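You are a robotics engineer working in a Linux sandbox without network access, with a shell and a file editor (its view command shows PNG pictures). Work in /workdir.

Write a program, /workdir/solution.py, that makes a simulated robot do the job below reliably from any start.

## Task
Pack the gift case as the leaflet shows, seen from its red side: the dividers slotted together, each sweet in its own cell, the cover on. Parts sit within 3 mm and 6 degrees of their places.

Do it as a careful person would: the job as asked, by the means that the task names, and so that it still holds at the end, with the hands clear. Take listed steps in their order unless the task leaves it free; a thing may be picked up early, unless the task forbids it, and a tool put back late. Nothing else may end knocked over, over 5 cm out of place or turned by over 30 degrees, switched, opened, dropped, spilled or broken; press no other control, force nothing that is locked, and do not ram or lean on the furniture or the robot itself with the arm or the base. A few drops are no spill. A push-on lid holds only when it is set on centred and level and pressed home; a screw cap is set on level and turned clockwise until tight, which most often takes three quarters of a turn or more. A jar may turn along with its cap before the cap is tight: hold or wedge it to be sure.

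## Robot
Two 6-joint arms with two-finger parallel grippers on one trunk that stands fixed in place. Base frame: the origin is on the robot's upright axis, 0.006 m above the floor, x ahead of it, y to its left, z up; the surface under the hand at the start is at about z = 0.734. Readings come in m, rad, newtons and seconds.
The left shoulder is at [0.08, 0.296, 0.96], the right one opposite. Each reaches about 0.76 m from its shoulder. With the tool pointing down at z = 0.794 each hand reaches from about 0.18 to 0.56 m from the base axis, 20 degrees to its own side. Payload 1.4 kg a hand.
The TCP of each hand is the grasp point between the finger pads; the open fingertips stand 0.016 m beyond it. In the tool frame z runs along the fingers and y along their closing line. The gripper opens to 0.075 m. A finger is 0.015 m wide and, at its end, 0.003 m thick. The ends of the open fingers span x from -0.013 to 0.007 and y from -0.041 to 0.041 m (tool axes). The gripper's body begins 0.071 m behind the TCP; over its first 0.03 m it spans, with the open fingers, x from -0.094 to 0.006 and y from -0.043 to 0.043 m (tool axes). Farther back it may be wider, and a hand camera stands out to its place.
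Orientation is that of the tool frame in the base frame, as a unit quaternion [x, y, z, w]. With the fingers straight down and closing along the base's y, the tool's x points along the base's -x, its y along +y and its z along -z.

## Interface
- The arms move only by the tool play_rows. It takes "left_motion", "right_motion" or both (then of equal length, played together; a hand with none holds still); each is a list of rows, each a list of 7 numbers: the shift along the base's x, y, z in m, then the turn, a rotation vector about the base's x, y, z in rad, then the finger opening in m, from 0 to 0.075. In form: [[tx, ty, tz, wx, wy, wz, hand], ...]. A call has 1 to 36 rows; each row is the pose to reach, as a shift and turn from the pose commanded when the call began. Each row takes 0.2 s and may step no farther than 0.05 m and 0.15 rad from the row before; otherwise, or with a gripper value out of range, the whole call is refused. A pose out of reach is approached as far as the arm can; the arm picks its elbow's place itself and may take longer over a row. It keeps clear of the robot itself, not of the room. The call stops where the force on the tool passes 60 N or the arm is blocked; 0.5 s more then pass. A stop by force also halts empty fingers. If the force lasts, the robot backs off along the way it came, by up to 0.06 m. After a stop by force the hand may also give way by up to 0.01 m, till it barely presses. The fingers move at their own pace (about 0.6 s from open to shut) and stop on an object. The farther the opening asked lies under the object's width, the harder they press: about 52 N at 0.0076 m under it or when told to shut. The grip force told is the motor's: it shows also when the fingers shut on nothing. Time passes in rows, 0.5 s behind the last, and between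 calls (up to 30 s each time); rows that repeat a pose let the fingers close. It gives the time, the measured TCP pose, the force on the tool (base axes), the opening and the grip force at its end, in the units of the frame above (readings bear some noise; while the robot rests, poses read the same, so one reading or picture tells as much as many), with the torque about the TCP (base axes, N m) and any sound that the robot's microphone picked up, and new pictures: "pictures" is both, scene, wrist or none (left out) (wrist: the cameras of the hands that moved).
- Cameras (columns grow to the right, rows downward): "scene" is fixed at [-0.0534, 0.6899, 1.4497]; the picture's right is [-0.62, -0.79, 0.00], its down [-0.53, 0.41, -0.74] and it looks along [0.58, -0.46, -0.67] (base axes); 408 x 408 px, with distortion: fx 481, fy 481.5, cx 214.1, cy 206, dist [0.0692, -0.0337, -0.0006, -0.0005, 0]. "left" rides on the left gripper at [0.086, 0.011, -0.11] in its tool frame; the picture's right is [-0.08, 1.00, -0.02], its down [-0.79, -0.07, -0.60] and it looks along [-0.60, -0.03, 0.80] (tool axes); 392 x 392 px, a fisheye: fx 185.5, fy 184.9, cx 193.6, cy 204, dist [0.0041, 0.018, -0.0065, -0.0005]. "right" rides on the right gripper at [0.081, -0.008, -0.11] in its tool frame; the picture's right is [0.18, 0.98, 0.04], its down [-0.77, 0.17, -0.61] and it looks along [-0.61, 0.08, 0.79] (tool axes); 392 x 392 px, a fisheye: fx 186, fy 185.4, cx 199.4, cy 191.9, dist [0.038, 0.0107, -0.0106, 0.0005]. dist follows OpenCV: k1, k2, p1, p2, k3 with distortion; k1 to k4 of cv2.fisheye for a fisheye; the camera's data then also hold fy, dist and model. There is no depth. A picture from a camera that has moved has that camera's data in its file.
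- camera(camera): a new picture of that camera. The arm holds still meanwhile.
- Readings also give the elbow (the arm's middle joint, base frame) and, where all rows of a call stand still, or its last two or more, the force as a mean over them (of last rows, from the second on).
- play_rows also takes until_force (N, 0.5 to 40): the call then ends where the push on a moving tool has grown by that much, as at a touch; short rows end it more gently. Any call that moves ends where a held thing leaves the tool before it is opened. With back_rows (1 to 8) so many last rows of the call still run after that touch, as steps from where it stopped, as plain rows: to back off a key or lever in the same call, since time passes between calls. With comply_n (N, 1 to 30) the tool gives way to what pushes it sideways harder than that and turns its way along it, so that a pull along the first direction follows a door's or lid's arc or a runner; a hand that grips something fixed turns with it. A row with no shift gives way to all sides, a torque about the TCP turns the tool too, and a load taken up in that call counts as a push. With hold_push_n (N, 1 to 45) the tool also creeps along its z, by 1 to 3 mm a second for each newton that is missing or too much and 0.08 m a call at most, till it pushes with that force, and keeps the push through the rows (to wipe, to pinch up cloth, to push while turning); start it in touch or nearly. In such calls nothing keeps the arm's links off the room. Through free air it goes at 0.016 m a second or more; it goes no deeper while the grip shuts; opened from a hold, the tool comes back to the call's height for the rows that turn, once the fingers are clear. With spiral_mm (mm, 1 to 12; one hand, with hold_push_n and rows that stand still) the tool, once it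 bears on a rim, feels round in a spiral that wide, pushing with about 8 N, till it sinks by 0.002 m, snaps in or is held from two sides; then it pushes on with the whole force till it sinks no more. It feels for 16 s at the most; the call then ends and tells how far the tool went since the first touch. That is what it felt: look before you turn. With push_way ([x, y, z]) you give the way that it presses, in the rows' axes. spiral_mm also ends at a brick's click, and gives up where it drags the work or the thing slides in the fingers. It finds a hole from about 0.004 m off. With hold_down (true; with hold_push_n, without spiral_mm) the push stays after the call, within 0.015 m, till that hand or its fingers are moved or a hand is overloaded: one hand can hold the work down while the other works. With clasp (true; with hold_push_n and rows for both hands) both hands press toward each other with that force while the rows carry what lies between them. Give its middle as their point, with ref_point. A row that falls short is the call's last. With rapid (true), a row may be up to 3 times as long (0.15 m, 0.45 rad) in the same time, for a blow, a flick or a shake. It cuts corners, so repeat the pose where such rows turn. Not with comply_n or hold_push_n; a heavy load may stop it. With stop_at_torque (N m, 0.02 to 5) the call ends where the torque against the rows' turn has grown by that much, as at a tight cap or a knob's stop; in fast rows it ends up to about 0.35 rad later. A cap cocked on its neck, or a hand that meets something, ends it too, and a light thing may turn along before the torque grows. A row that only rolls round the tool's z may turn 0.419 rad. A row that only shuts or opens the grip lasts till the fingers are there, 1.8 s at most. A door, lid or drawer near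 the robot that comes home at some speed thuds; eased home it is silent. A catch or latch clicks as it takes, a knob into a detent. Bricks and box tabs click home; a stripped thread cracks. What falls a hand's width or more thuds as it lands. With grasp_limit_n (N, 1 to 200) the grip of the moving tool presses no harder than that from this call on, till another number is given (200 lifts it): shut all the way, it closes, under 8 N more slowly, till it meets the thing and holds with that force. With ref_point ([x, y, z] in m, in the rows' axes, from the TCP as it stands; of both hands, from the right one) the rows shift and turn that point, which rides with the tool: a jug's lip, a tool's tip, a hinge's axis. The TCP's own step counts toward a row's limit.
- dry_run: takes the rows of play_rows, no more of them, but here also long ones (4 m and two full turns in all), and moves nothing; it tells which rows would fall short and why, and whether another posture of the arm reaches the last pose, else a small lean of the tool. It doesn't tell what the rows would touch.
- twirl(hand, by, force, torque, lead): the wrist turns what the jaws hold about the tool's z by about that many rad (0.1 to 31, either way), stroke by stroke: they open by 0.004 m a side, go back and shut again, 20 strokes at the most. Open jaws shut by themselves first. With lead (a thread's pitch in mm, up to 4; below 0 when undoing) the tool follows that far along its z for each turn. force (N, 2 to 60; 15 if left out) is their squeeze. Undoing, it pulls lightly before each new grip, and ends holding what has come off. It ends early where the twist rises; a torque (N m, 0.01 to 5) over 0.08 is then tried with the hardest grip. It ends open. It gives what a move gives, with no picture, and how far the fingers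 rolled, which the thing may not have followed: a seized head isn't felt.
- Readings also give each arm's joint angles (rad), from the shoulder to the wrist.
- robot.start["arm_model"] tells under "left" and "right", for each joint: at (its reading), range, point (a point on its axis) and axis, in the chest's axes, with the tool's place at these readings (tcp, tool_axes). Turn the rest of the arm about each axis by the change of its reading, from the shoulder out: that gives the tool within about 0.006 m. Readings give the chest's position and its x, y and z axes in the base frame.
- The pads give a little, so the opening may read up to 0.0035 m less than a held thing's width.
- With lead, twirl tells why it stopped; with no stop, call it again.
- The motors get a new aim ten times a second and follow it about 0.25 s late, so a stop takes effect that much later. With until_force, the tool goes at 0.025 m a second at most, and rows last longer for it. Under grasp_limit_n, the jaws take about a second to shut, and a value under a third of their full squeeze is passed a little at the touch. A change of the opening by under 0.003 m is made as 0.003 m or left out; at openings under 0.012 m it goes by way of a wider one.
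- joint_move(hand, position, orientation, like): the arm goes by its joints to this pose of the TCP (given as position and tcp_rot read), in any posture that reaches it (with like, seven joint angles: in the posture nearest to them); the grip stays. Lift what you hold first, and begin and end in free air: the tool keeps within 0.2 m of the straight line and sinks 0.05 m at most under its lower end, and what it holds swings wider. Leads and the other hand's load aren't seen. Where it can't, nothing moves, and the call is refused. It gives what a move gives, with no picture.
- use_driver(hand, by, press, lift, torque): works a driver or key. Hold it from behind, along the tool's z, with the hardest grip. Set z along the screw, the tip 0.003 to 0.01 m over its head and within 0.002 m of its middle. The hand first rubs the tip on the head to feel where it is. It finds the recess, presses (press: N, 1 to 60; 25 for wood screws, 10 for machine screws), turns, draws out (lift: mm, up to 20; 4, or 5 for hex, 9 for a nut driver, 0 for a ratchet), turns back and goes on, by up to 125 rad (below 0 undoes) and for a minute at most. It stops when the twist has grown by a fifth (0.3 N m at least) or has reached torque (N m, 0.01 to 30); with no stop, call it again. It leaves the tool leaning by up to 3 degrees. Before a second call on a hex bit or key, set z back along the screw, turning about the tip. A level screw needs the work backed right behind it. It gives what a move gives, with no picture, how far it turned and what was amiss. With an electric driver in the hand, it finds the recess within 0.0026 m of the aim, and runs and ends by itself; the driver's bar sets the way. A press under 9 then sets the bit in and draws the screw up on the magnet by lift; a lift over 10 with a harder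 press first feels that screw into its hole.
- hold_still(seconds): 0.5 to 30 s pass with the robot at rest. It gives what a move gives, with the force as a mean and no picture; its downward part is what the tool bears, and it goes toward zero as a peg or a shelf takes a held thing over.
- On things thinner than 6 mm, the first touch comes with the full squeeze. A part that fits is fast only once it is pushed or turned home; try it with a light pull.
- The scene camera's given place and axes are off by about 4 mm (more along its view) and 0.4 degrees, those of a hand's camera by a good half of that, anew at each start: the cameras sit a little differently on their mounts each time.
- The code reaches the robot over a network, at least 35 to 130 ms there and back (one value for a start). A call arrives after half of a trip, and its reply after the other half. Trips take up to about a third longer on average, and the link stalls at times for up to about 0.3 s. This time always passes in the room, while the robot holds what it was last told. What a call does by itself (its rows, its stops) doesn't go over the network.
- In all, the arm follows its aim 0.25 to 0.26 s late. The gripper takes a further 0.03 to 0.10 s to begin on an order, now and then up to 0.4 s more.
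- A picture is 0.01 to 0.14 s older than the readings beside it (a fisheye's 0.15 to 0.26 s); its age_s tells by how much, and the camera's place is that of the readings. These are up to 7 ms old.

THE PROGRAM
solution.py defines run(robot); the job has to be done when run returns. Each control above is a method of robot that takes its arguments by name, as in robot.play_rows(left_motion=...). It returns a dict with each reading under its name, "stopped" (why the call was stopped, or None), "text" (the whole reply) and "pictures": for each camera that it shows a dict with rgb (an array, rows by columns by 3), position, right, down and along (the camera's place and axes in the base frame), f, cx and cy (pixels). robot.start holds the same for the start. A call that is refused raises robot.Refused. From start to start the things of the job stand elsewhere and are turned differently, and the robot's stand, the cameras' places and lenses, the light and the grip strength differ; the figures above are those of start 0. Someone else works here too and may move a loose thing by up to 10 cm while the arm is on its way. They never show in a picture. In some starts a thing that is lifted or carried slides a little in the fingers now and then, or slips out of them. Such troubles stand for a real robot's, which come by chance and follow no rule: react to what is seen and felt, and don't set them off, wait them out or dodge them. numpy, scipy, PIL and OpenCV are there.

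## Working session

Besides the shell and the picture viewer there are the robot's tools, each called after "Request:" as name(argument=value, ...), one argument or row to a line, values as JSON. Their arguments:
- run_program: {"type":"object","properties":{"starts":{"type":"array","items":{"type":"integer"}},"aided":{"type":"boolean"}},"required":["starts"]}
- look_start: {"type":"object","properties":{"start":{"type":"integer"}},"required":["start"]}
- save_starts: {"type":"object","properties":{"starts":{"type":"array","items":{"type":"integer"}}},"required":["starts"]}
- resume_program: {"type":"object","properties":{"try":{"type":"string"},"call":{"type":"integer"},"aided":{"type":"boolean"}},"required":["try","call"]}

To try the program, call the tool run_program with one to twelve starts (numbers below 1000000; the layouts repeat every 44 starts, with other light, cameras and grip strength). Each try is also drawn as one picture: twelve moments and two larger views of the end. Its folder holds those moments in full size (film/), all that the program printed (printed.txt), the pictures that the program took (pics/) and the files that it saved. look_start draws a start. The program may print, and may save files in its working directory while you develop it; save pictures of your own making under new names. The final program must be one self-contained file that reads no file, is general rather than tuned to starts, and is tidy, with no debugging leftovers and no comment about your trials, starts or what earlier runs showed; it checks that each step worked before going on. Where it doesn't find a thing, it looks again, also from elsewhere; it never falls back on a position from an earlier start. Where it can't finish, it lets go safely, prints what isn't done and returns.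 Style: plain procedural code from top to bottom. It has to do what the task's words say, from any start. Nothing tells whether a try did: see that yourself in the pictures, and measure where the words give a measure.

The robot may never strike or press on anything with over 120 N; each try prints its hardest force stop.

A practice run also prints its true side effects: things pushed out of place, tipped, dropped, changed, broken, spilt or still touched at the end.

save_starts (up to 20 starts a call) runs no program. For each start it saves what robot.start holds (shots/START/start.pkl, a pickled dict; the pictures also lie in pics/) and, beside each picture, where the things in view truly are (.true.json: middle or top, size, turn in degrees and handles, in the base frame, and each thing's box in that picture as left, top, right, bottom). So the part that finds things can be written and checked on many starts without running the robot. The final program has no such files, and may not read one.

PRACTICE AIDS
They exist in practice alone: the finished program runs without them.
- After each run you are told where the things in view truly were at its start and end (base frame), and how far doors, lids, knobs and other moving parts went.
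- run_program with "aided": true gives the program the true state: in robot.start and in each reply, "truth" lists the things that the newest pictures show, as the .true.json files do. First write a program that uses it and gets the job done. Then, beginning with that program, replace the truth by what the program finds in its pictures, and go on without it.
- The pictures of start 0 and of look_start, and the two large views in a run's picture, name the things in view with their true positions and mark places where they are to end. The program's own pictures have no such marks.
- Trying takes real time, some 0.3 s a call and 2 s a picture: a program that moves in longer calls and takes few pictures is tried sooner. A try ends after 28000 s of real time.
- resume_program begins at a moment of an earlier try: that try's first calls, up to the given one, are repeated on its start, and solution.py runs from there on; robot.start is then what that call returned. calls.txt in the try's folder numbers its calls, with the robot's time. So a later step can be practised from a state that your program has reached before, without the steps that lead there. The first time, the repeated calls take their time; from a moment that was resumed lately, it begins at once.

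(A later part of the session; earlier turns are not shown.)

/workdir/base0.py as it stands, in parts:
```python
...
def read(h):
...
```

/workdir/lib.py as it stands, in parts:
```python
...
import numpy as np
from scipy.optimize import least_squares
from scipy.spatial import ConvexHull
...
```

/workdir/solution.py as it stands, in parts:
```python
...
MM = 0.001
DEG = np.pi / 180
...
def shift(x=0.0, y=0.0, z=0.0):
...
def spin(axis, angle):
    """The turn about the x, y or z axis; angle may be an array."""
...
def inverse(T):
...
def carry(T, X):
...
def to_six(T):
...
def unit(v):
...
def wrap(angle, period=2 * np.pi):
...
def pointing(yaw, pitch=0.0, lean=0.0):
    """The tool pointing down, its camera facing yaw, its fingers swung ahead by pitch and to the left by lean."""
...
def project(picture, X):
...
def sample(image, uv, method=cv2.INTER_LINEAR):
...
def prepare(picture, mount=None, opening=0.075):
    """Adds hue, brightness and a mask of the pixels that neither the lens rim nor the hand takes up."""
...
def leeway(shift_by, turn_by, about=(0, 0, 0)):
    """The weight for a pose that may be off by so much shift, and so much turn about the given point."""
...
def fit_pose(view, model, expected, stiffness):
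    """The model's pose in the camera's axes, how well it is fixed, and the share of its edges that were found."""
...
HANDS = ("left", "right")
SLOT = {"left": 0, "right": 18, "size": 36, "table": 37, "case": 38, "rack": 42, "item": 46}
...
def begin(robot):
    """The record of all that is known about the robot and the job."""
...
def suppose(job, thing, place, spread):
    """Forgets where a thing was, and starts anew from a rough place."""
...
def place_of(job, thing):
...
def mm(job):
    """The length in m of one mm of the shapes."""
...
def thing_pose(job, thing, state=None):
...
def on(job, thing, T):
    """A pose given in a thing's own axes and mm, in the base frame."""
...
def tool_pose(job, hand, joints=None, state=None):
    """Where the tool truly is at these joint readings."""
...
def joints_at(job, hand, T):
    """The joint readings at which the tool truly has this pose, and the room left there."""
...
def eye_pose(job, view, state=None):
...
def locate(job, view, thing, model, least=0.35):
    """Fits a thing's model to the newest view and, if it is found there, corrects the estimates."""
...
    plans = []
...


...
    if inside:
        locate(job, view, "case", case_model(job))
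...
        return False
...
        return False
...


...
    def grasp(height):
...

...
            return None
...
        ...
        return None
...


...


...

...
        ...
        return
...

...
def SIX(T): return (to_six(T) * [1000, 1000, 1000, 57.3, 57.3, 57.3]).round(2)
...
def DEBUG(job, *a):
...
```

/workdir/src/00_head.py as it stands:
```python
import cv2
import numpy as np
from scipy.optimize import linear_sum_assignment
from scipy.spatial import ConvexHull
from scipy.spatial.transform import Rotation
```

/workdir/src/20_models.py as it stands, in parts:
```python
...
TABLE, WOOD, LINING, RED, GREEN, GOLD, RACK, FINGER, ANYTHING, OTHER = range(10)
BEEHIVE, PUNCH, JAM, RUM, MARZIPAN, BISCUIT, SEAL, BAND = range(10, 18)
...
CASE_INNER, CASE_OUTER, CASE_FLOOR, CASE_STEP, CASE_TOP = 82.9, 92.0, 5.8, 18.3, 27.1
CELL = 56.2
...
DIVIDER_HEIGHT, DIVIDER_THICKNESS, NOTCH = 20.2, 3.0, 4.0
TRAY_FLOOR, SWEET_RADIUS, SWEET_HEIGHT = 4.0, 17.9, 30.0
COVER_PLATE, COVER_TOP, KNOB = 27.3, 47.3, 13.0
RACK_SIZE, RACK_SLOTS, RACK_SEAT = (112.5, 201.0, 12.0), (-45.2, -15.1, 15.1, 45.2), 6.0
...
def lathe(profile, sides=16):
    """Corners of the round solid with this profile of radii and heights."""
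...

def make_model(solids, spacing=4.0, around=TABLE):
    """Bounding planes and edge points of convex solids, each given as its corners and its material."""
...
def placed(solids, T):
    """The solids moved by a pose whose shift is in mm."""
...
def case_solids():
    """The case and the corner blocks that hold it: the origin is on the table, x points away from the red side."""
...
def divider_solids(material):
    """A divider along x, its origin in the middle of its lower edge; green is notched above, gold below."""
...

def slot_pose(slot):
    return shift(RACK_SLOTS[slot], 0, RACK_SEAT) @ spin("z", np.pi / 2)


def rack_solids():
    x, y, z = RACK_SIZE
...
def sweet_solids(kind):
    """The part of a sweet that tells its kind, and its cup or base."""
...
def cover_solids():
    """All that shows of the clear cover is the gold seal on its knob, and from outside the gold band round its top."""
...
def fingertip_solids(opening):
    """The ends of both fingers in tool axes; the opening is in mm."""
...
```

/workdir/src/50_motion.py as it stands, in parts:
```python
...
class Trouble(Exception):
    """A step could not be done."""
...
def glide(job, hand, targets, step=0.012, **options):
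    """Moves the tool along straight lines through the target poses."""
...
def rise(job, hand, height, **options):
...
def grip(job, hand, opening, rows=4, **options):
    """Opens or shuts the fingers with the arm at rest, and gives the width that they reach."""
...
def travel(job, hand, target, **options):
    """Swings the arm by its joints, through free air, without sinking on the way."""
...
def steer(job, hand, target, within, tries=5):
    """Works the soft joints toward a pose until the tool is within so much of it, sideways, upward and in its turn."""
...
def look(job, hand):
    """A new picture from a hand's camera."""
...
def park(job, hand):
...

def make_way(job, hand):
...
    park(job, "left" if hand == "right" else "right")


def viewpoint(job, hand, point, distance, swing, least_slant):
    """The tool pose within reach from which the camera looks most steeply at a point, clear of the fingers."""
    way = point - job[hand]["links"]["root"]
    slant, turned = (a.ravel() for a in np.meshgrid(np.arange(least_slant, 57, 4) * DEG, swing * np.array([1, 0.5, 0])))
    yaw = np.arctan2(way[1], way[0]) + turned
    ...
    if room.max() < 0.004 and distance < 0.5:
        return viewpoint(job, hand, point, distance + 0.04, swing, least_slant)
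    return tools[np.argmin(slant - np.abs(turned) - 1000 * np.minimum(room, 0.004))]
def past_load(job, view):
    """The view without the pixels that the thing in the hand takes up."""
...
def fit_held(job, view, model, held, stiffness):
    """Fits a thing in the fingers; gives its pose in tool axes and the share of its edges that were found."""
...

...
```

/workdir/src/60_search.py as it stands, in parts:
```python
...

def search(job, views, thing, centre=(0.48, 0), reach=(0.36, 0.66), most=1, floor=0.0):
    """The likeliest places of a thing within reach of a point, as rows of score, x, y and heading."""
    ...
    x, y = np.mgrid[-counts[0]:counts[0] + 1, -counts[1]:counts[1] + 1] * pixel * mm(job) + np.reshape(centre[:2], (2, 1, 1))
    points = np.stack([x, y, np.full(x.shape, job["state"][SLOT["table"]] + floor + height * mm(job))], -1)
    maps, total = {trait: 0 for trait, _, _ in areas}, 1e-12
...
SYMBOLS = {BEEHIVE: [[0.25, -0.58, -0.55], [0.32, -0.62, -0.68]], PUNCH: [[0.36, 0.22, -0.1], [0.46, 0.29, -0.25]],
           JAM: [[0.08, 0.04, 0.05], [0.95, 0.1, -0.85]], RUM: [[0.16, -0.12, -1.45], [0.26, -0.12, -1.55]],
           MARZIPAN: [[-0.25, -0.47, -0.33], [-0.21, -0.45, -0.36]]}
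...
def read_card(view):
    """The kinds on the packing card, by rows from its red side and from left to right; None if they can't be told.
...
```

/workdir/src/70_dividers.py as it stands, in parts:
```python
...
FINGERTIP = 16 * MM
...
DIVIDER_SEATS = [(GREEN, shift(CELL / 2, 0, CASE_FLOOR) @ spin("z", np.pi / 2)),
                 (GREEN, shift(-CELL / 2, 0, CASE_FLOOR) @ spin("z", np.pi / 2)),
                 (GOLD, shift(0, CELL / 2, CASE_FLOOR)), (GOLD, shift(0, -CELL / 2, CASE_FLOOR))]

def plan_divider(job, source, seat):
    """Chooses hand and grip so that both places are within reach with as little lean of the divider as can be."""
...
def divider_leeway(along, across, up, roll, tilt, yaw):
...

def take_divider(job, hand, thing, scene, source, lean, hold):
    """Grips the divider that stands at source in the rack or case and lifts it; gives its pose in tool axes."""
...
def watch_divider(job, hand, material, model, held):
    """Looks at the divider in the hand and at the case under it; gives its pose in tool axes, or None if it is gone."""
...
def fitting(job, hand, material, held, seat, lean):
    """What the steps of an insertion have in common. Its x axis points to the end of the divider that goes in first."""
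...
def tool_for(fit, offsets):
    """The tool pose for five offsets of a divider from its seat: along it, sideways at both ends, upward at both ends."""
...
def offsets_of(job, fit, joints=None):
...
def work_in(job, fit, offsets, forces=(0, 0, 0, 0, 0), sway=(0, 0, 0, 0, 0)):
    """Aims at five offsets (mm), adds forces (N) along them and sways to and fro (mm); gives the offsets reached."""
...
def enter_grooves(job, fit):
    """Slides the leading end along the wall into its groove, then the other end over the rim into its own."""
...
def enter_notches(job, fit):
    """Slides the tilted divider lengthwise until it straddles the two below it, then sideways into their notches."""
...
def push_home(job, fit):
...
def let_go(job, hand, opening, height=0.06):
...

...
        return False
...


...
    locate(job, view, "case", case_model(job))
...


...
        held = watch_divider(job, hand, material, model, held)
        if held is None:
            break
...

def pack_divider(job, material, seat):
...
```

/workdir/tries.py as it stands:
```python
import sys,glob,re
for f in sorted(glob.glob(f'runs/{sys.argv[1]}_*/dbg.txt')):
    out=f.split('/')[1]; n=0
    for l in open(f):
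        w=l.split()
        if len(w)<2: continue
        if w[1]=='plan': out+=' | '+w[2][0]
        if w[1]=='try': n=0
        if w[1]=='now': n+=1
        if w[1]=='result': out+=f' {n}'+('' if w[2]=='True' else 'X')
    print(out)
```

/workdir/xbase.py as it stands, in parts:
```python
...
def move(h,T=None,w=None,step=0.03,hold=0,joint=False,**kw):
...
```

```bash
cd /workdir && cat > src/65_survey.py <<'EOF'
# ---------------------------------------------------------------- getting to know the scene

# Poses high over the table, from which the cameras take in all that the arms can reach: hand, x, y, yaw and pitch.
LOOKOUTS = [("left", 0.42, 0.3, 0, 0), ("left", 0.45, 0.33, 0, 28), ("right", 0.44, -0.03, 10, 18),
            ("right", 0.42, -0.3, 0, 0), ("right", 0.45, -0.33, 0, 28), ("left", 0.44, 0.05, -10, 18)]


def look_round(job, turned=0.0):
    views = []
    for hand in HANDS:
        park(job, hand)
    for hand, x, y, yaw, pitch in LOOKOUTS:
        travel(job, hand, shift(x, y, 1.0) @ pointing(yaw * DEG + turned, pitch * DEG), opening=0.075)
        views.append(look(job, hand))
    return views


def look_at(job, hand, point, distance, swing=0.0, slant=16):
    make_way(job, hand)
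    travel(job, hand, viewpoint(job, hand, point, distance, swing, slant))
    return look(job, hand)


def calibrate_mount(job, hand, views):
    """Finds where the camera truly sits from the fingertips, which alone stay sharp in the mean of its pictures."""
    own, mount = [view for view in views if view["hand"] == hand], job[hand]["mount"]
    mean = prepare(dict(own[0], rgb=np.mean([view["rgb"] for view in own], 0)))
    fingers = make_model(fingertip_solids(job[hand]["width"] / MM), 1.5, ANYTHING)
    fit = fit_pose(mean, fingers, inverse(mount), leeway(2.5 * MM, 0.15 * DEG, mount[:3, 3]))
    DEBUG(job, "mount", fit["share"], SIX(fit["pose"] @ mount))
    if fit["share"] > 0.4:
        job[hand]["mount"] = inverse(fit["pose"])


def rack_model(job):
    standing = [placed(divider_solids(material), slot_pose(slot)) for slot, material in job["racked"].items()]
    return make_model(sum(standing, rack_solids()))


def case_model(job):
    solids = case_solids() + job["packed"]
    for sweet in job["sweets"]:
        place = carry(inverse(thing_pose(job, "case")), sweet["point"]) / mm(job)
        if abs(place[:2]).max() < CASE_OUTER:
            solids.append((lathe([(19, 0), (19, 26)], 8) + place, OTHER))
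    return make_model(solids)


def find(job, views, thing, model, **where):
    """Searches the views for the case or the rack, and tells whether its model fits at one of the likeliest places."""
    for score, x, y, yaw in search(job, views, thing, most=2, **where):
        DEBUG(job, "find", thing, score, x, y, yaw)
        if score > 0.45:
            suppose(job, thing, [x, y, 0, yaw], [0.012, 0.012, 0, 4 * DEG])
            if any(locate(job, view, thing, model, 0.45) for view in by_steepness(job, views, thing_pose(job, thing)[:3, 3])[:2]):
                return True
    return False


def steepness(job, view, point):
    """The sine of the angle at which a view looks down on a point, or 0 if the point is hidden there."""
    eye = eye_pose(job, view)
    uv = project(view, carry(inverse(eye), point + lathe([(0, 20), (12, 20)], 4) * MM))
    return sample(view["free"], uv).min() * unit(eye[:3, 3] - point)[2]


def by_steepness(job, views, point):
    return sorted(views, key=lambda view: -steepness(job, view, point))


def read_order(job):
    """Looks out over the table, this way and that, until the packing card can be read."""
    for hand, side in (("right", 1), ("left", -1)):
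        make_way(job, hand)
        for y, yaw, pitch in ((-0.03, 5, 58), (-0.15, -10, 55), (0.05, 25, 55), (-0.25, 0, 45), (-0.3, -30, 55)):
            travel(job, hand, shift(0.5, side * y, 1.0) @ pointing(side * yaw * DEG, pitch * DEG))
            order = read_card(look(job, hand))
            if order is not None:
                return order
    raise Trouble("the packing card can't be read")


def note_sweets(job, views, **where):
    """Matches the sweets that show in these views with those on record; any that is missing is marked as lost."""
    for kind in SYMBOLS:
        sweets = [sweet for sweet in job["sweets"] if sweet["kind"] == kind]
        places = search(job, views, kind, most=len(sweets) + 1, **where)
        merits = np.zeros((len(sweets), len(places) + len(sweets)))
        for merit, sweet in zip(merits, sweets):
            moved = np.linalg.norm(places[:, 1:3] - sweet["point"][:2], axis=1)
            inside = not where or abs(sweet["point"] - where["centre"])[:2].max() < where["reach"] - 0.01
            sweet["lost"] |= inside and max(steepness(job, view, sweet["point"]) for view in views) > 0.6
            merit[:] = 0.25 if sweet["lost"] else 0.3
            merit[:len(places)] = places[:, 0] - (moved > 0.015) * (0.15 + 0.2 * moved if sweet["lost"] else 9)
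        for sweet, k in zip(sweets, linear_sum_assignment(-merits)[1]):
            if k < len(places) and sweet["lost"]:
                DEBUG(job, "sweet", kind, places[k, 0], (places[k, 1:3] - sweet["point"][:2]) / MM)
                sweet["point"][:2], sweet["lost"] = places[k, 1:3], False


def survey(job):
    """Finds all the parts and the packing order, and learns the errors of both arms from views of the case."""
    job.update(packed=[], sweets=[], racked={})
    views = look_round(job)
    for hand in HANDS:
        calibrate_mount(job, hand, views)
    for turned in (0.4, -0.4, None):
        if any(find(job, [view], "case", case_model(job)) for view in views[::-1]):
            break
        if turned is None:
            raise Trouble("the case is not to be found")
        views = look_round(job, turned)
    for hand in HANDS:
        for distance, swing in ((0.27, 0), (0.19, 1), (0.19, -1)):
            locate(job, look_at(job, hand, thing_pose(job, "case")[:3, 3], distance, swing), "case", case_model(job))
    job["order"] = read_order(job)
    table = job["state"][SLOT["table"]]
    tray = np.median([search(job, views, kind)[0, 1:3] for kind in SYMBOLS], 0)
    job["sweets"] = [{"kind": kind, "point": np.r_[tray, table + TRAY_FLOOR * mm(job)], "lost": True, "cell": None}
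                     for kind in job["order"].ravel()]
    note_sweets(job, views)
    _, x, y, yaw = search(job, views, "rack")[0]
    suppose(job, "rack", [x, y, 0, yaw], [0.012, 0.012, 0, 4 * DEG])
    job["cover"] = np.r_[search(job, views, "cover")[0, 1:3], table]


EOF
cat > src/80_sweets.py <<'EOF'
# ---------------------------------------------------------------- sweets

SOFT_GRIP = 3.5


def cell_point(job, cell):
    row, column = cell
    return on(job, "case", shift((row - 1) * CELL, (1 - column) * CELL, CASE_FLOOR))[:3, 3]


def in_case(job, point):
    return abs(carry(inverse(thing_pose(job, "case")), point)[:2]).max() < CASE_OUTER * mm(job)


def sweet_hold(job, kind, pitch):
    """The tool's pose from the foot of a sweet. The beehive tapers, so it is taken right at its base."""
    return shift(z=(9 if kind == BEEHIVE else 12) * mm(job)) @ pointing(0, pitch) @ shift(z=4 * MM - FINGERTIP)


def clearance(job, sweet, tools, opening):
    """How far the fingers keep from the cells' walls and from the other sweets."""
    outline = [[x, side * (opening / 2 / MM + thick), 16 - up] for up, thick in ((0, 3), (8, 4), (16, 5), (24, 6.5), (32, 8), (48, 15))
               for x in (6, -up / 2, -6 - 0.9 * up) for side in (1, -1)]
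    points = np.array(outline) * MM @ np.swapaxes(tools[..., :3, :3], -1, -2) + tools[..., None, :3, 3]
    X = carry(inverse(thing_pose(job, "case")), points) / mm(job)
    square = abs(X[..., :2]).max(-1)
    aside = np.where(square < 1.5 * CELL, (CELL - DIVIDER_THICKNESS) / 2 - abs(wrap(X[..., :2], CELL)).max(-1), square - CASE_OUTER)
    gaps = [np.maximum(aside, X[..., 2] - CASE_TOP)]
    for other in job["sweets"]:
        if other is not sweet:
            X = (points - other["point"]) / mm(job)
            gaps.append(np.maximum(np.hypot(X[..., 0], X[..., 1]) - SWEET_RADIUS, X[..., 2] - SWEET_HEIGHT))
    return np.min(gaps, (0, -1)) * mm(job)


def sweet_opening(job, point):
    return (41 if in_case(job, point) else 48) * mm(job)


def plan_sweet(job, sweet, source, goal, hands=HANDS):
    """The best way to carry a sweet upright between two points: its cost, the hand, its pitch and its yaw at both ends."""
    pitch, yaw = np.meshgrid(np.arange(0, 49, 4) * DEG, np.arange(-120, 121, 7.5) * DEG + place_of(job, "case")[3], indexing="ij")
    plans = []
    for hand in hands:
        costs = []
        for point in (source, goal):
            tools = shift(*point) @ spin("z", yaw) @ sweet_hold(job, sweet["kind"], pitch)
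            joints, room = joints_at(job, hand, tools)
            room = np.minimum(room, joints_at(job, hand, shift(z=0.05) @ tools)[1])
            tight = np.maximum(4 - clearance(job, sweet, tools, sweet_opening(job, point)) / MM, 0)
            twist = abs(joints[..., 4] - np.pi / 2) + 0.3 * abs(joints[..., 5])
            costs.append(0.15 * tight ** 2 + twist + 150 * np.maximum(0.03 - room, 0) + 1000 * (room < 0.006))
        total = costs[0].min(1) + costs[1].min(1) + ((pitch[:, 0] / DEG - 12) / 15) ** 2 + 2 * (hand != job["working"])
        best = total.argmin()
        plans.append((total[best], hand, pitch[best, 0], *(yaw[best, cost[best].argmin()] for cost in costs)))
    return min(plans)


def next_move(job, sweet, cell, hands=HANDS):
    """Where to carry a sweet next, and how: to its cell, or to an empty one from where the other hand can take it on."""
    source, goal = sweet["point"], cell_point(job, cell)
    plan = plan_sweet(job, sweet, source, goal, hands)
    moves = [(plan[0], goal, plan)]
    if plan[0] > 25:
        for between_cell in np.ndindex(3, 3):
            stop = cell_point(job, between_cell)
            if min(np.linalg.norm(other["point"] - stop) for other in job["sweets"]) > 0.03:
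                plan = plan_sweet(job, sweet, source, stop, hands)
                cost = plan[0] + plan_sweet(job, sweet, stop, goal)[0] + 10 * (job["order"][between_cell] == sweet["kind"])
                moves.append((cost, stop, plan))
    return min(moves, key=lambda move: move[0])


def spot_sweet(job, hand, sweet, model):
    """Looks down on a sweet and makes it the item. Tells whether it was found about where it should be."""
    expected = sweet["point"].copy()
    for distance, swing in ((0.18, 0), (0.2, 0.7), (0.28, -0.7)):
        view = look_at(job, hand, expected + [0, 0, 0.015], distance, swing)
        inside = in_case(job, expected)
        if inside:
            locate(job, view, "case", case_model(job))
        sweet["lost"] = True
        note_sweets(job, [view], centre=expected, reach=0.16)
        if sweet["lost"]:
            continue
        if np.linalg.norm(sweet["point"] - expected) > 0.025:
            return False
        floor = (CASE_FLOOR if inside else TRAY_FLOOR) * mm(job)
        suppose(job, "item", [*sweet["point"][:2], floor, 0], [3 * MM, 3 * MM, 0 if inside else 1 * MM, 0])
        if locate(job, view, "item", model):
            sweet["point"] = thing_pose(job, "item")[:3, 3]
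            return True
    if sweet["lost"]:
        note_sweets(job, look_round(job))
    return False


def take_sweet(job, hand, sweet, model, yaw, pitch):
    """Grips the item softly and lifts it; gives its pose in tool axes, or None."""
    def grasp(height):
        return shift(z=height) @ thing_pose(job, "item") @ spin("z", yaw) @ sweet_hold(job, sweet["kind"], pitch)

    opening, held = sweet_opening(job, sweet["point"]), None
    travel(job, hand, grasp(0.06), opening=opening)
    glide(job, hand, [grasp(0.034)])
    if not locate(job, look(job, hand), "item", model):
        return None
    steer(job, hand, grasp(0.03), (1.5 * MM, 4 * MM, 1 * DEG), 2)
    glide(job, hand, [grasp(0.002)], 0.004)
    if locate(job, look(job, hand), "item", model, 0.3):
        steer(job, hand, grasp(0), (1.2 * MM, 1 * MM, 1 * DEG))
        if grip(job, hand, 0, 8, grasp_limit_n=SOFT_GRIP) > 27 * mm(job):
            held = inverse(tool_pose(job, hand)) @ thing_pose(job, "item") @ spin("z", yaw)
            held[1, 3] = 0
        else:
            grip(job, hand, opening)
    glide(job, hand, [grasp(0.03)], 0.004) and glide(job, hand, [grasp(0.05)])
    return held


def watch_sweet(job, hand, model, held):
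    """Looks at the sweet in the hand and at the case under it; gives its pose in tool axes, or None if it is gone."""
    if job[hand]["width"] < 10 * MM:
        return None
    view = look(job, hand)
    seen, share = fit_held(job, view, model, held, leeway(np.array([1, 0.3, 1.5]) * MM, np.array([0.2, 0.2, 0.01]) * DEG))
    held = seen if share > 0.35 else held
    job[hand]["load"] = [carry(held, lathe([(SWEET_RADIUS, 0), (SWEET_RADIUS, SWEET_HEIGHT)], 8) * mm(job))]
    locate(job, past_load(job, view), "case", case_model(job))
    return held


def put_sweet(job, hand, sweet, model, held, goal, yaw):
    """Carries the sweet to a point in the case and sets it down there."""
    spot = inverse(thing_pose(job, "case")) @ shift(*goal) @ spin("z", yaw)

    def over(height):
        return shift(z=height) @ thing_pose(job, "case") @ spot @ inverse(held)

    travel(job, hand, over(0.05))
    for height, within in ((0.036, 3), (0.024, 1.5), (0.001, 0.8)):
        sweet["point"][:2] = (tool_pose(job, hand) @ held)[:2, 3]
        held = watch_sweet(job, hand, model, held) if height < 0.03 or job[hand]["width"] < 10 * MM else held
        if held is None:
            break
        glide(job, hand, [over(height)], 0.004)
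        steer(job, hand, over(height), (within * MM, 2 * within * MM, 1.5 * DEG), 6)
        DEBUG(job, "now", SIX(inverse(over(0) @ held) @ tool_pose(job, hand) @ held))
    let_go(job, hand, max(job[hand]["width"], 35 * mm(job)) + 5 * MM)


def pack_sweet(job, cell):
    kind = job["order"][cell]
    model = make_model(sweet_solids(kind), 3, ANYTHING)
    choice = [sweet for sweet in job["sweets"] if sweet["cell"] == cell]
    choice = choice or [sweet for sweet in job["sweets"] if sweet["kind"] == kind and sweet["cell"] is None]
    sweet = min(choice, key=lambda sweet: next_move(job, sweet, cell)[0] + 500 * sweet["lost"])
    sweet["cell"], tolerance = cell, 1.6 * MM
    for attempt in range(12):
        hand = next_move(job, sweet, cell)[2][1]
        if not spot_sweet(job, hand, sweet, model):
            continue
        off = np.linalg.norm((sweet["point"] - cell_point(job, cell))[:2])
        DEBUG(job, "result", cell, kind, (carry(inverse(thing_pose(job, "case")), sweet["point"]) / mm(job)).round(1), off / MM, NEAR(sweet["point"]))
        if off < tolerance:
            return
        tolerance += 0.25 * MM * (off < 4 * MM and tolerance < 2.5 * MM)
        cost, goal, (_, _, pitch, yaw, goal_yaw) = next_move(job, sweet, cell, [hand])
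        DEBUG(job, "plan", hand, cost, np.degrees([pitch, yaw, goal_yaw]), goal - cell_point(job, cell))
        held = take_sweet(job, hand, sweet, model, yaw, pitch) if cost < 1000 else None
        if held is not None:
            put_sweet(job, hand, sweet, model, held, goal, goal_yaw)
    raise Trouble("a sweet could not be found, reached or set in its cell")


EOF
cat > src/85_cover.py <<'EOF'
# ---------------------------------------------------------------- the cover

def cover_hold(job, pitch):
    return shift(z=(COVER_TOP - 5) * mm(job)) @ pointing(0, pitch) @ shift(z=8 * MM - FINGERTIP)


def plan_cover(job, source, hands=HANDS):
    """The best way to carry the cover by its knob: its cost, the hand, the tool's pose on the cover, and its seat."""
    pitch, yaw, quarter = np.meshgrid(np.arange(10, 57, 2) * DEG, np.arange(0, 360, 5) * DEG, np.arange(4) * np.pi / 2, indexing="ij")
    hold, seat = spin("z", yaw) @ cover_hold(job, pitch), shift(z=CASE_STEP) @ spin("z", quarter)
    plans = []
    for hand in hands:
        cost = ((pitch / DEG - 22) / 15) ** 2
        for tools in (source @ hold, on(job, "case", seat) @ hold):
            joints, room = joints_at(job, hand, tools)
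            room = np.minimum(room, joints_at(job, hand, shift(z=0.05) @ tools)[1])
            twist = abs(joints[..., 4] - np.pi / 2) + 0.3 * abs(joints[..., 5])
            cost = cost + twist + 200 * np.maximum(0.03 - room, 0) + 1000 * (room < 0.004)
        best = np.unravel_index(cost.argmin(), cost.shape)
        plans.append((cost[best], hand, hold[best], seat[best]))
    return min(plans, key=lambda plan: plan[0])


def spot_cover(job, hand, model):
    """Looks at the cover from two sides and makes it the item. Tells whether it was found about where it should be."""
    inside = in_case(job, job["cover"])
    floor = CASE_STEP * mm(job) * inside
    view = look_at(job, hand, job["cover"] + [0, 0, floor + 0.03], 0.2, 0.7)
    if inside:
        locate(job, view, "case", case_model(job))
    score, x, y, _ = search(job, [view], "cover", job["cover"], 0.14, floor=floor)[0]
    DEBUG(job, "cover", score, x, y)
    if score < 0.4:
        job["cover"][:2] = search(job, look_round(job), "cover")[0, 1:3]
        return False
    moved, job["cover"][:2] = np.linalg.norm(job["cover"][:2] - [x, y]), (x, y)
    if moved > 0.03:
        return False
    _, x, y, yaw = search(job, [view], "band", job["cover"], 0.012, floor=floor)[0]
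    suppose(job, "item", [x, y, floor, yaw], [5 * MM, 5 * MM, 5 * MM * inside, 2 * DEG])
    return locate(job, view, "item", model) and locate(job, look_at(job, hand, job["cover"] + [0, 0, floor + 0.03], 0.19, -0.7), "item", model)


def take_cover(job, hand, model, hold):
    """Grips the cover by its knob and lifts it; gives its pose in tool axes, or None."""
    def grasp(height):
        return shift(z=height) @ thing_pose(job, "item") @ hold

    travel(job, hand, grasp(0.06), opening=0.045)
    for height in (0.025, 0.002):
        glide(job, hand, [grasp(height)], 0.005)
        if not locate(job, look(job, hand), "item", model, 0.3):
            rise(job, hand, 0.05)
            return None
    steer(job, hand, grasp(0), (1.2 * MM, 1.2 * MM, 0.8 * DEG))
    if not 20 * mm(job) < grip(job, hand, 0, 8, grasp_limit_n=30) < 30 * mm(job):
        let_go(job, hand, 0.045)
        return None
    held = inverse(tool_pose(job, hand)) @ thing_pose(job, "item")
    glide(job, hand, [grasp(0.06 - place_of(job, "item")[2])], 0.005)
    return held


def watch_cover(job, hand, model, held):
    """Looks at the cover in the hand and at the case through it; gives its pose in tool axes, or None if it is gone."""
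    if job[hand]["width"] < 8 * MM:
        return None
    view = look(job, hand)
    seen, share = fit_held(job, view, model, held, leeway(1.2 * MM, 1 * DEG, [0, 0, COVER_TOP * MM]))
    locate(job, view, "case", case_model(job))
    return seen if share > 0.4 else held


def seat_cover(job, hand, held, seat):
    """Lowers the cover onto the rim, rocks it until it slips over, and presses it home."""
    fit = {"hand": hand, "half": CASE_OUTER * mm(job), "lean": np.eye(4), "seat": on(job, "case", seat), "held": held}
    rim = (CASE_TOP - CASE_STEP) * mm(job) / MM
    work_in(job, fit, [0, 0, 0, rim + 4, rim + 4])
    steer(job, hand, tool_for(fit, np.array([0, 0, 0, rim + 3, rim + 3]) * MM), (0.8 * MM, 2 * MM, 0.5 * DEG))
    work_in(job, fit, [0, 0, 0, 2, 2])
    for sway in ((0, 0, 0), (3, 0, 0), (0, 3, 3), (0, 3, -3), (4, 4, 4), (4, -4, -4), (0, 5, -5)):
        if work_in(job, fit, [0, 0, 0, 0, 0], [0, 0, 0, -1, -1], [*sway, 0, 0])[3:].mean() < 2:
            break
    return work_in(job, fit, [0, 0, 0, 0, 0], [0, 0, 0, -5, -5])[3:].mean() < 2, work_in(job, fit, [0, 0, 0, 0, 0])


def put_cover(job):
    model = make_model(cover_solids(), 4, ANYTHING)
    for attempt in range(6):
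        hand = plan_cover(job, shift(*job["cover"]))[1]
        if not spot_cover(job, hand, model):
            continue
        cost, _, hold, seat = plan_cover(job, thing_pose(job, "item"), [hand])
        DEBUG(job, "plan", hand, cost, SIX(hold))
        held = take_cover(job, hand, model, hold) if cost < 1000 else None
        if held is None:
            continue
        held = watch_cover(job, hand, model, held)
        travel(job, hand, shift(z=0.04) @ on(job, "case", seat) @ inverse(held))
        for again in range(3):
            glide(job, hand, [shift(z=0.022) @ on(job, "case", seat) @ inverse(held)], 0.004)
            held = watch_cover(job, hand, model, held)
            DEBUG(job, "try", SIX(hold @ held))
            ok = seat_cover(job, hand, held, seat)[0]
            DEBUG(job, "result", ok, REL(["cover"]))
            if ok:
                break
        let_go(job, hand, 0.045)
        spot_cover(job, hand, model)
        DEBUG(job, "result", SIX(inverse(thing_pose(job, "case")) @ thing_pose(job, "item")), REL(["cover"]))
        look_at(job, hand, thing_pose(job, "case")[:3, 3], 0.2, 0.7, 52)
        look_at(job, hand, thing_pose(job, "case")[:3, 3], 0.22, -0.7, 36)
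        look_at(job, hand, thing_pose(job, "case")[:3, 3], 0.2, 0)
        return
    raise Trouble("the cover could not be found, reached or seated")


EOF
python3 - <<'EOF'
def sub(f,*pairs):
    s=open(f).read()
    for a,b in pairs:
        assert a in s,(f,a); s=s.replace(a,b)
    open(f,'w').write(s)
sub('src/00_head.py',("import least_squares","import linear_sum_assignment"))
sub('src/20_models.py',("def make_model(solids, size=1.0, spacing","def make_model(solids, spacing"),("size * MM","MM"),
    ('def rack_solids():','def slot_pose(slot):\n    return shift(RACK_SLOTS[slot], 0, RACK_SEAT) @ spin("z", np.pi / 2)\n\n\ndef rack_solids():'))
sub('src/60_search.py',("reach=(0.36, 0.66), most=1):","reach=(0.36, 0.66), most=1, floor=0.0):"),('job["state"][SLOT["table"]] + height','job["state"][SLOT["table"]] + floor + height'))
sub('src/50_motion.py',('''def make_way(job, hand):
''','''def make_way(job, hand):
    job["working"] = hand
'''),("distance, swing=0.0):","distance, swing, least_slant):"),("np.arange(16, 57, 4)","np.arange(least_slant, 57, 4)"),("distance + 0.04, swing)","distance + 0.04, swing, least_slant)"))
s=open('src/70_dividers.py').read()
s=s[:s.index('def slot_pose')]+s[s.index('def plan_divider'):s.index('def pack_divider')]
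s=s.replace('work_divider','work_in').replace("def take_divider(job, hand, model, thing","def take_divider(job, hand, thing").replace('''    """Takes the push off the arm, opens the fingers and lifts the hand."""\n''','')
s+='''def spot_rack(job, hand):
    """Finds the rack afresh and reads which divider stands in each slot. Tells whether it was about where it should be."""
    expected = thing_pose(job, "rack")[:3, 3]
    view = look_at(job, hand, expected, 0.22, 0, 24)
    job["racked"] = dict.fromkeys(range(len(RACK_SLOTS)), OTHER)
    if not find(job, [view], "rack", rack_model(job), centre=expected, reach=0.13):
        find(job, look_round(job), "rack", rack_model(job))
        return False
    shares = {(slot, material): fit_seen(job, view, make_model(divider_solids(material), 4, ANYTHING),
                                         on(job, "rack", slot_pose(slot)), divider_leeway(3, 1, 0.5, 3, 0.2, 0.3))[1]
              for slot in job["racked"] for material in (GREEN, GOLD)}
    DEBUG(job, "slots", np.reshape(list(shares.values()), (-1, 2)).T.ravel())
    job["racked"] = {slot: material for slot, material in sorted(shares, key=shares.get) if shares[slot, material] > 0.45}
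    return np.linalg.norm(thing_pose(job, "rack")[:3, 3] - expected) < 0.04


def inspect_divider(job, hand, material, seat):
    """Looks into the case from the side; gives the pose there (mm) of the divider at or near a seat, or None."""
    middle = thing_pose(job, "case")[:3, 3]
    way = carry(inverse(on(job, "case", seat)), job[hand]["links"]["root"])
    swing = np.clip(wrap(np.pi / 2 - np.arctan2(way[1], way[0]), np.pi), -0.8, 0.8)
    view = look_at(job, hand, middle, 0.19, swing, 36)
    locate(job, view, "case", case_model(job))
    round_it = [(corners, ANYTHING) for corners, _ in placed(case_solids() + job["packed"], inverse(seat))]
    model = make_model(divider_solids(material) + round_it, 2, ANYTHING)
    seen, share = fit_seen(job, view, model, on(job, "case", seat), divider_leeway(0.7, 0.5, 6, 3, 3, 0.3))
    seen = inverse(thing_pose(job, "case")) @ seen
    seen[:3, 3] /= mm(job)
    DEBUG(job, "inspect", share, to_six(inverse(seat) @ seen) * [1, 1, 1, 57, 57, 57], REL(["divider"]))
    return seen if share > 0.35 else None


def insert_divider(job, hand, material, held, seat, lean):
    """Carries a divider to the case and works it in. One that had to be held leaning drops home when it is let go."""
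    model = make_model(divider_solids(material), 2, ANYTHING)
    travel(job, hand, on(job, "case", seat) @ shift(z=0.06) @ spin("x", lean) @ inverse(held))
    for attempt in range(10):
        glide(job, hand, [on(job, "case", seat) @ shift(z=0.036) @ spin("x", lean) @ inverse(held)], 0.003)
        held = watch_divider(job, hand, material, model, held)
        if held is None:
            break
        DEBUG(job, "try")
        fit = fitting(job, hand, material, held, seat, lean)
        entered = enter_grooves(job, fit) if material == GREEN else enter_notches(job, fit)
        entered = entered and (abs(lean) > 3 * DEG or push_home(job, fit))
        DEBUG(job, "result", entered, REL(["divider"]))
        if entered:
            work_in(job, fit, offsets_of(job, fit) / MM)
            break
    let_go(job, hand, 0.014)


def pack_divider(job, material, seat):
    standing = None
    for attempt in range(8):
        if standing is None:
            hand = plan_divider(job, on(job, "rack", slot_pose(1)), on(job, "case", seat))[0]
            if not spot_rack(job, hand):
                continue
            slots = [slot for slot in job["racked"] if job["racked"][slot] == material]
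            if not slots:
                continue
            slot = min(slots, key=lambda slot: on(job, "rack", slot_pose(slot))[0, 3])
            thing, source, scene = "rack", slot_pose(slot), rack_model(job)
        else:
            thing, source, scene = "case", standing, case_model(job)
        hand, hold, ((side, lean), (seat_side, seat_lean)) = plan_divider(job, on(job, thing, source), on(job, "case", seat))
        make_way(job, hand)
        held = take_divider(job, hand, thing, scene, source @ spin("z", side), lean, hold)
        if held is not None:
            insert_divider(job, hand, material, held, seat @ spin("z", seat_side), seat_lean)
            standing = inspect_divider(job, hand, material, seat)
            if standing is not None and carry(inverse(seat) @ standing, [[-80, 0, 0], [80, 0, 0]])[:, 2].max() < 3:
                job["packed"] += placed(divider_solids(material), seat)
                return
    raise Trouble("a divider could not be found, taken or slotted in")


'''
open('src/70_dividers.py','w').write(s)
s=open('src/50_motion.py').read()
s+='''def fit_seen(job, view, model, expected, stiffness):
    """Fits a loose thing; gives its pose in the base frame and the share of its edges that were found."""
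    tool = tool_pose(job, view["hand"], view["joints"])
    seen, share = fit_held(job, view, model, inverse(tool) @ expected, stiffness)
    return tool @ seen, share


'''
open('src/50_motion.py','w').write(s)
EOF
cat > src/90_run.py <<'EOF'
# ---------------------------------------------------------------- the job

def pack_row(job, row):
    """Fills a row, beginning at the end away from the loose sweets."""
    tray = np.mean([sweet["point"] for sweet in job["sweets"]], 0)
    for column in sorted(range(3), key=lambda column: -np.linalg.norm(cell_point(job, (row, column)) - tray)):
        pack_sweet(job, (row, column))


def run(robot):
    job = begin(robot)
    steps = [("finding the parts", survey, ())]
    steps += [(f"{'green' if material == GREEN else 'gold'} divider", pack_divider, (material, seat)) for material, seat in DIVIDER_SEATS]
    steps += [(f"{name} row of sweets", pack_row, (row,)) for row, name in ((2, "back"), (1, "middle"), (0, "front"))]
    steps += [("cover", put_cover, ())]
    for done, (_, step, arguments) in enumerate(steps):
        DEBUG(job, "STEP", _)
        try:
            step(job, *arguments)
        except (Trouble, robot.Refused) as trouble:
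            print(f"Stopped: {trouble}. Not done: {', '.join(name for name, _, _ in steps[done:])}.")
            break
    for hand in HANDS:
        park(job, hand)
    DEBUG(job, "END", REL([""]))
EOF
cat > x.py <<'EOF'
def TRUE(n,k=0): return DSTATE['truth'][n][k]
def INCASE(t):
    c=TRUE('gift case'); W=shift(*c['centre'][:2],c['foot_top_z'][0])@spin('z',(c['yaw']+90)*DEG); return carry(inverse(W),t['centre'])/(c['size'][0]/184)
def REL(names):
    if 'gift case' not in DSTATE['truth']: return []
    return [(t['name'][:5],INCASE(t).round().astype(int).tolist(),t['tilt']) for n in DSTATE['truth'] for t in DSTATE['truth'][n] if any(x in n for x in names) and abs(INCASE(t)).max()<100]
def NEAR(p):
    if 'gift case' not in DSTATE['truth']: return ''
    t=min([t for n in DSTATE['truth'] for t in DSTATE['truth'][n] if n[:3] in ('bee','pun','jam','rum','mar')],key=lambda t:np.linalg.norm(t['centre']-p)); return (t['name'][:5],INCASE(t).round(1).tolist(),t['tilt'])
EOF
./build.sh dev x.py && python3 -m pyflakes solution.py | head
```

```text
1604 solution.py
python3.13: No module named pyflakes
```

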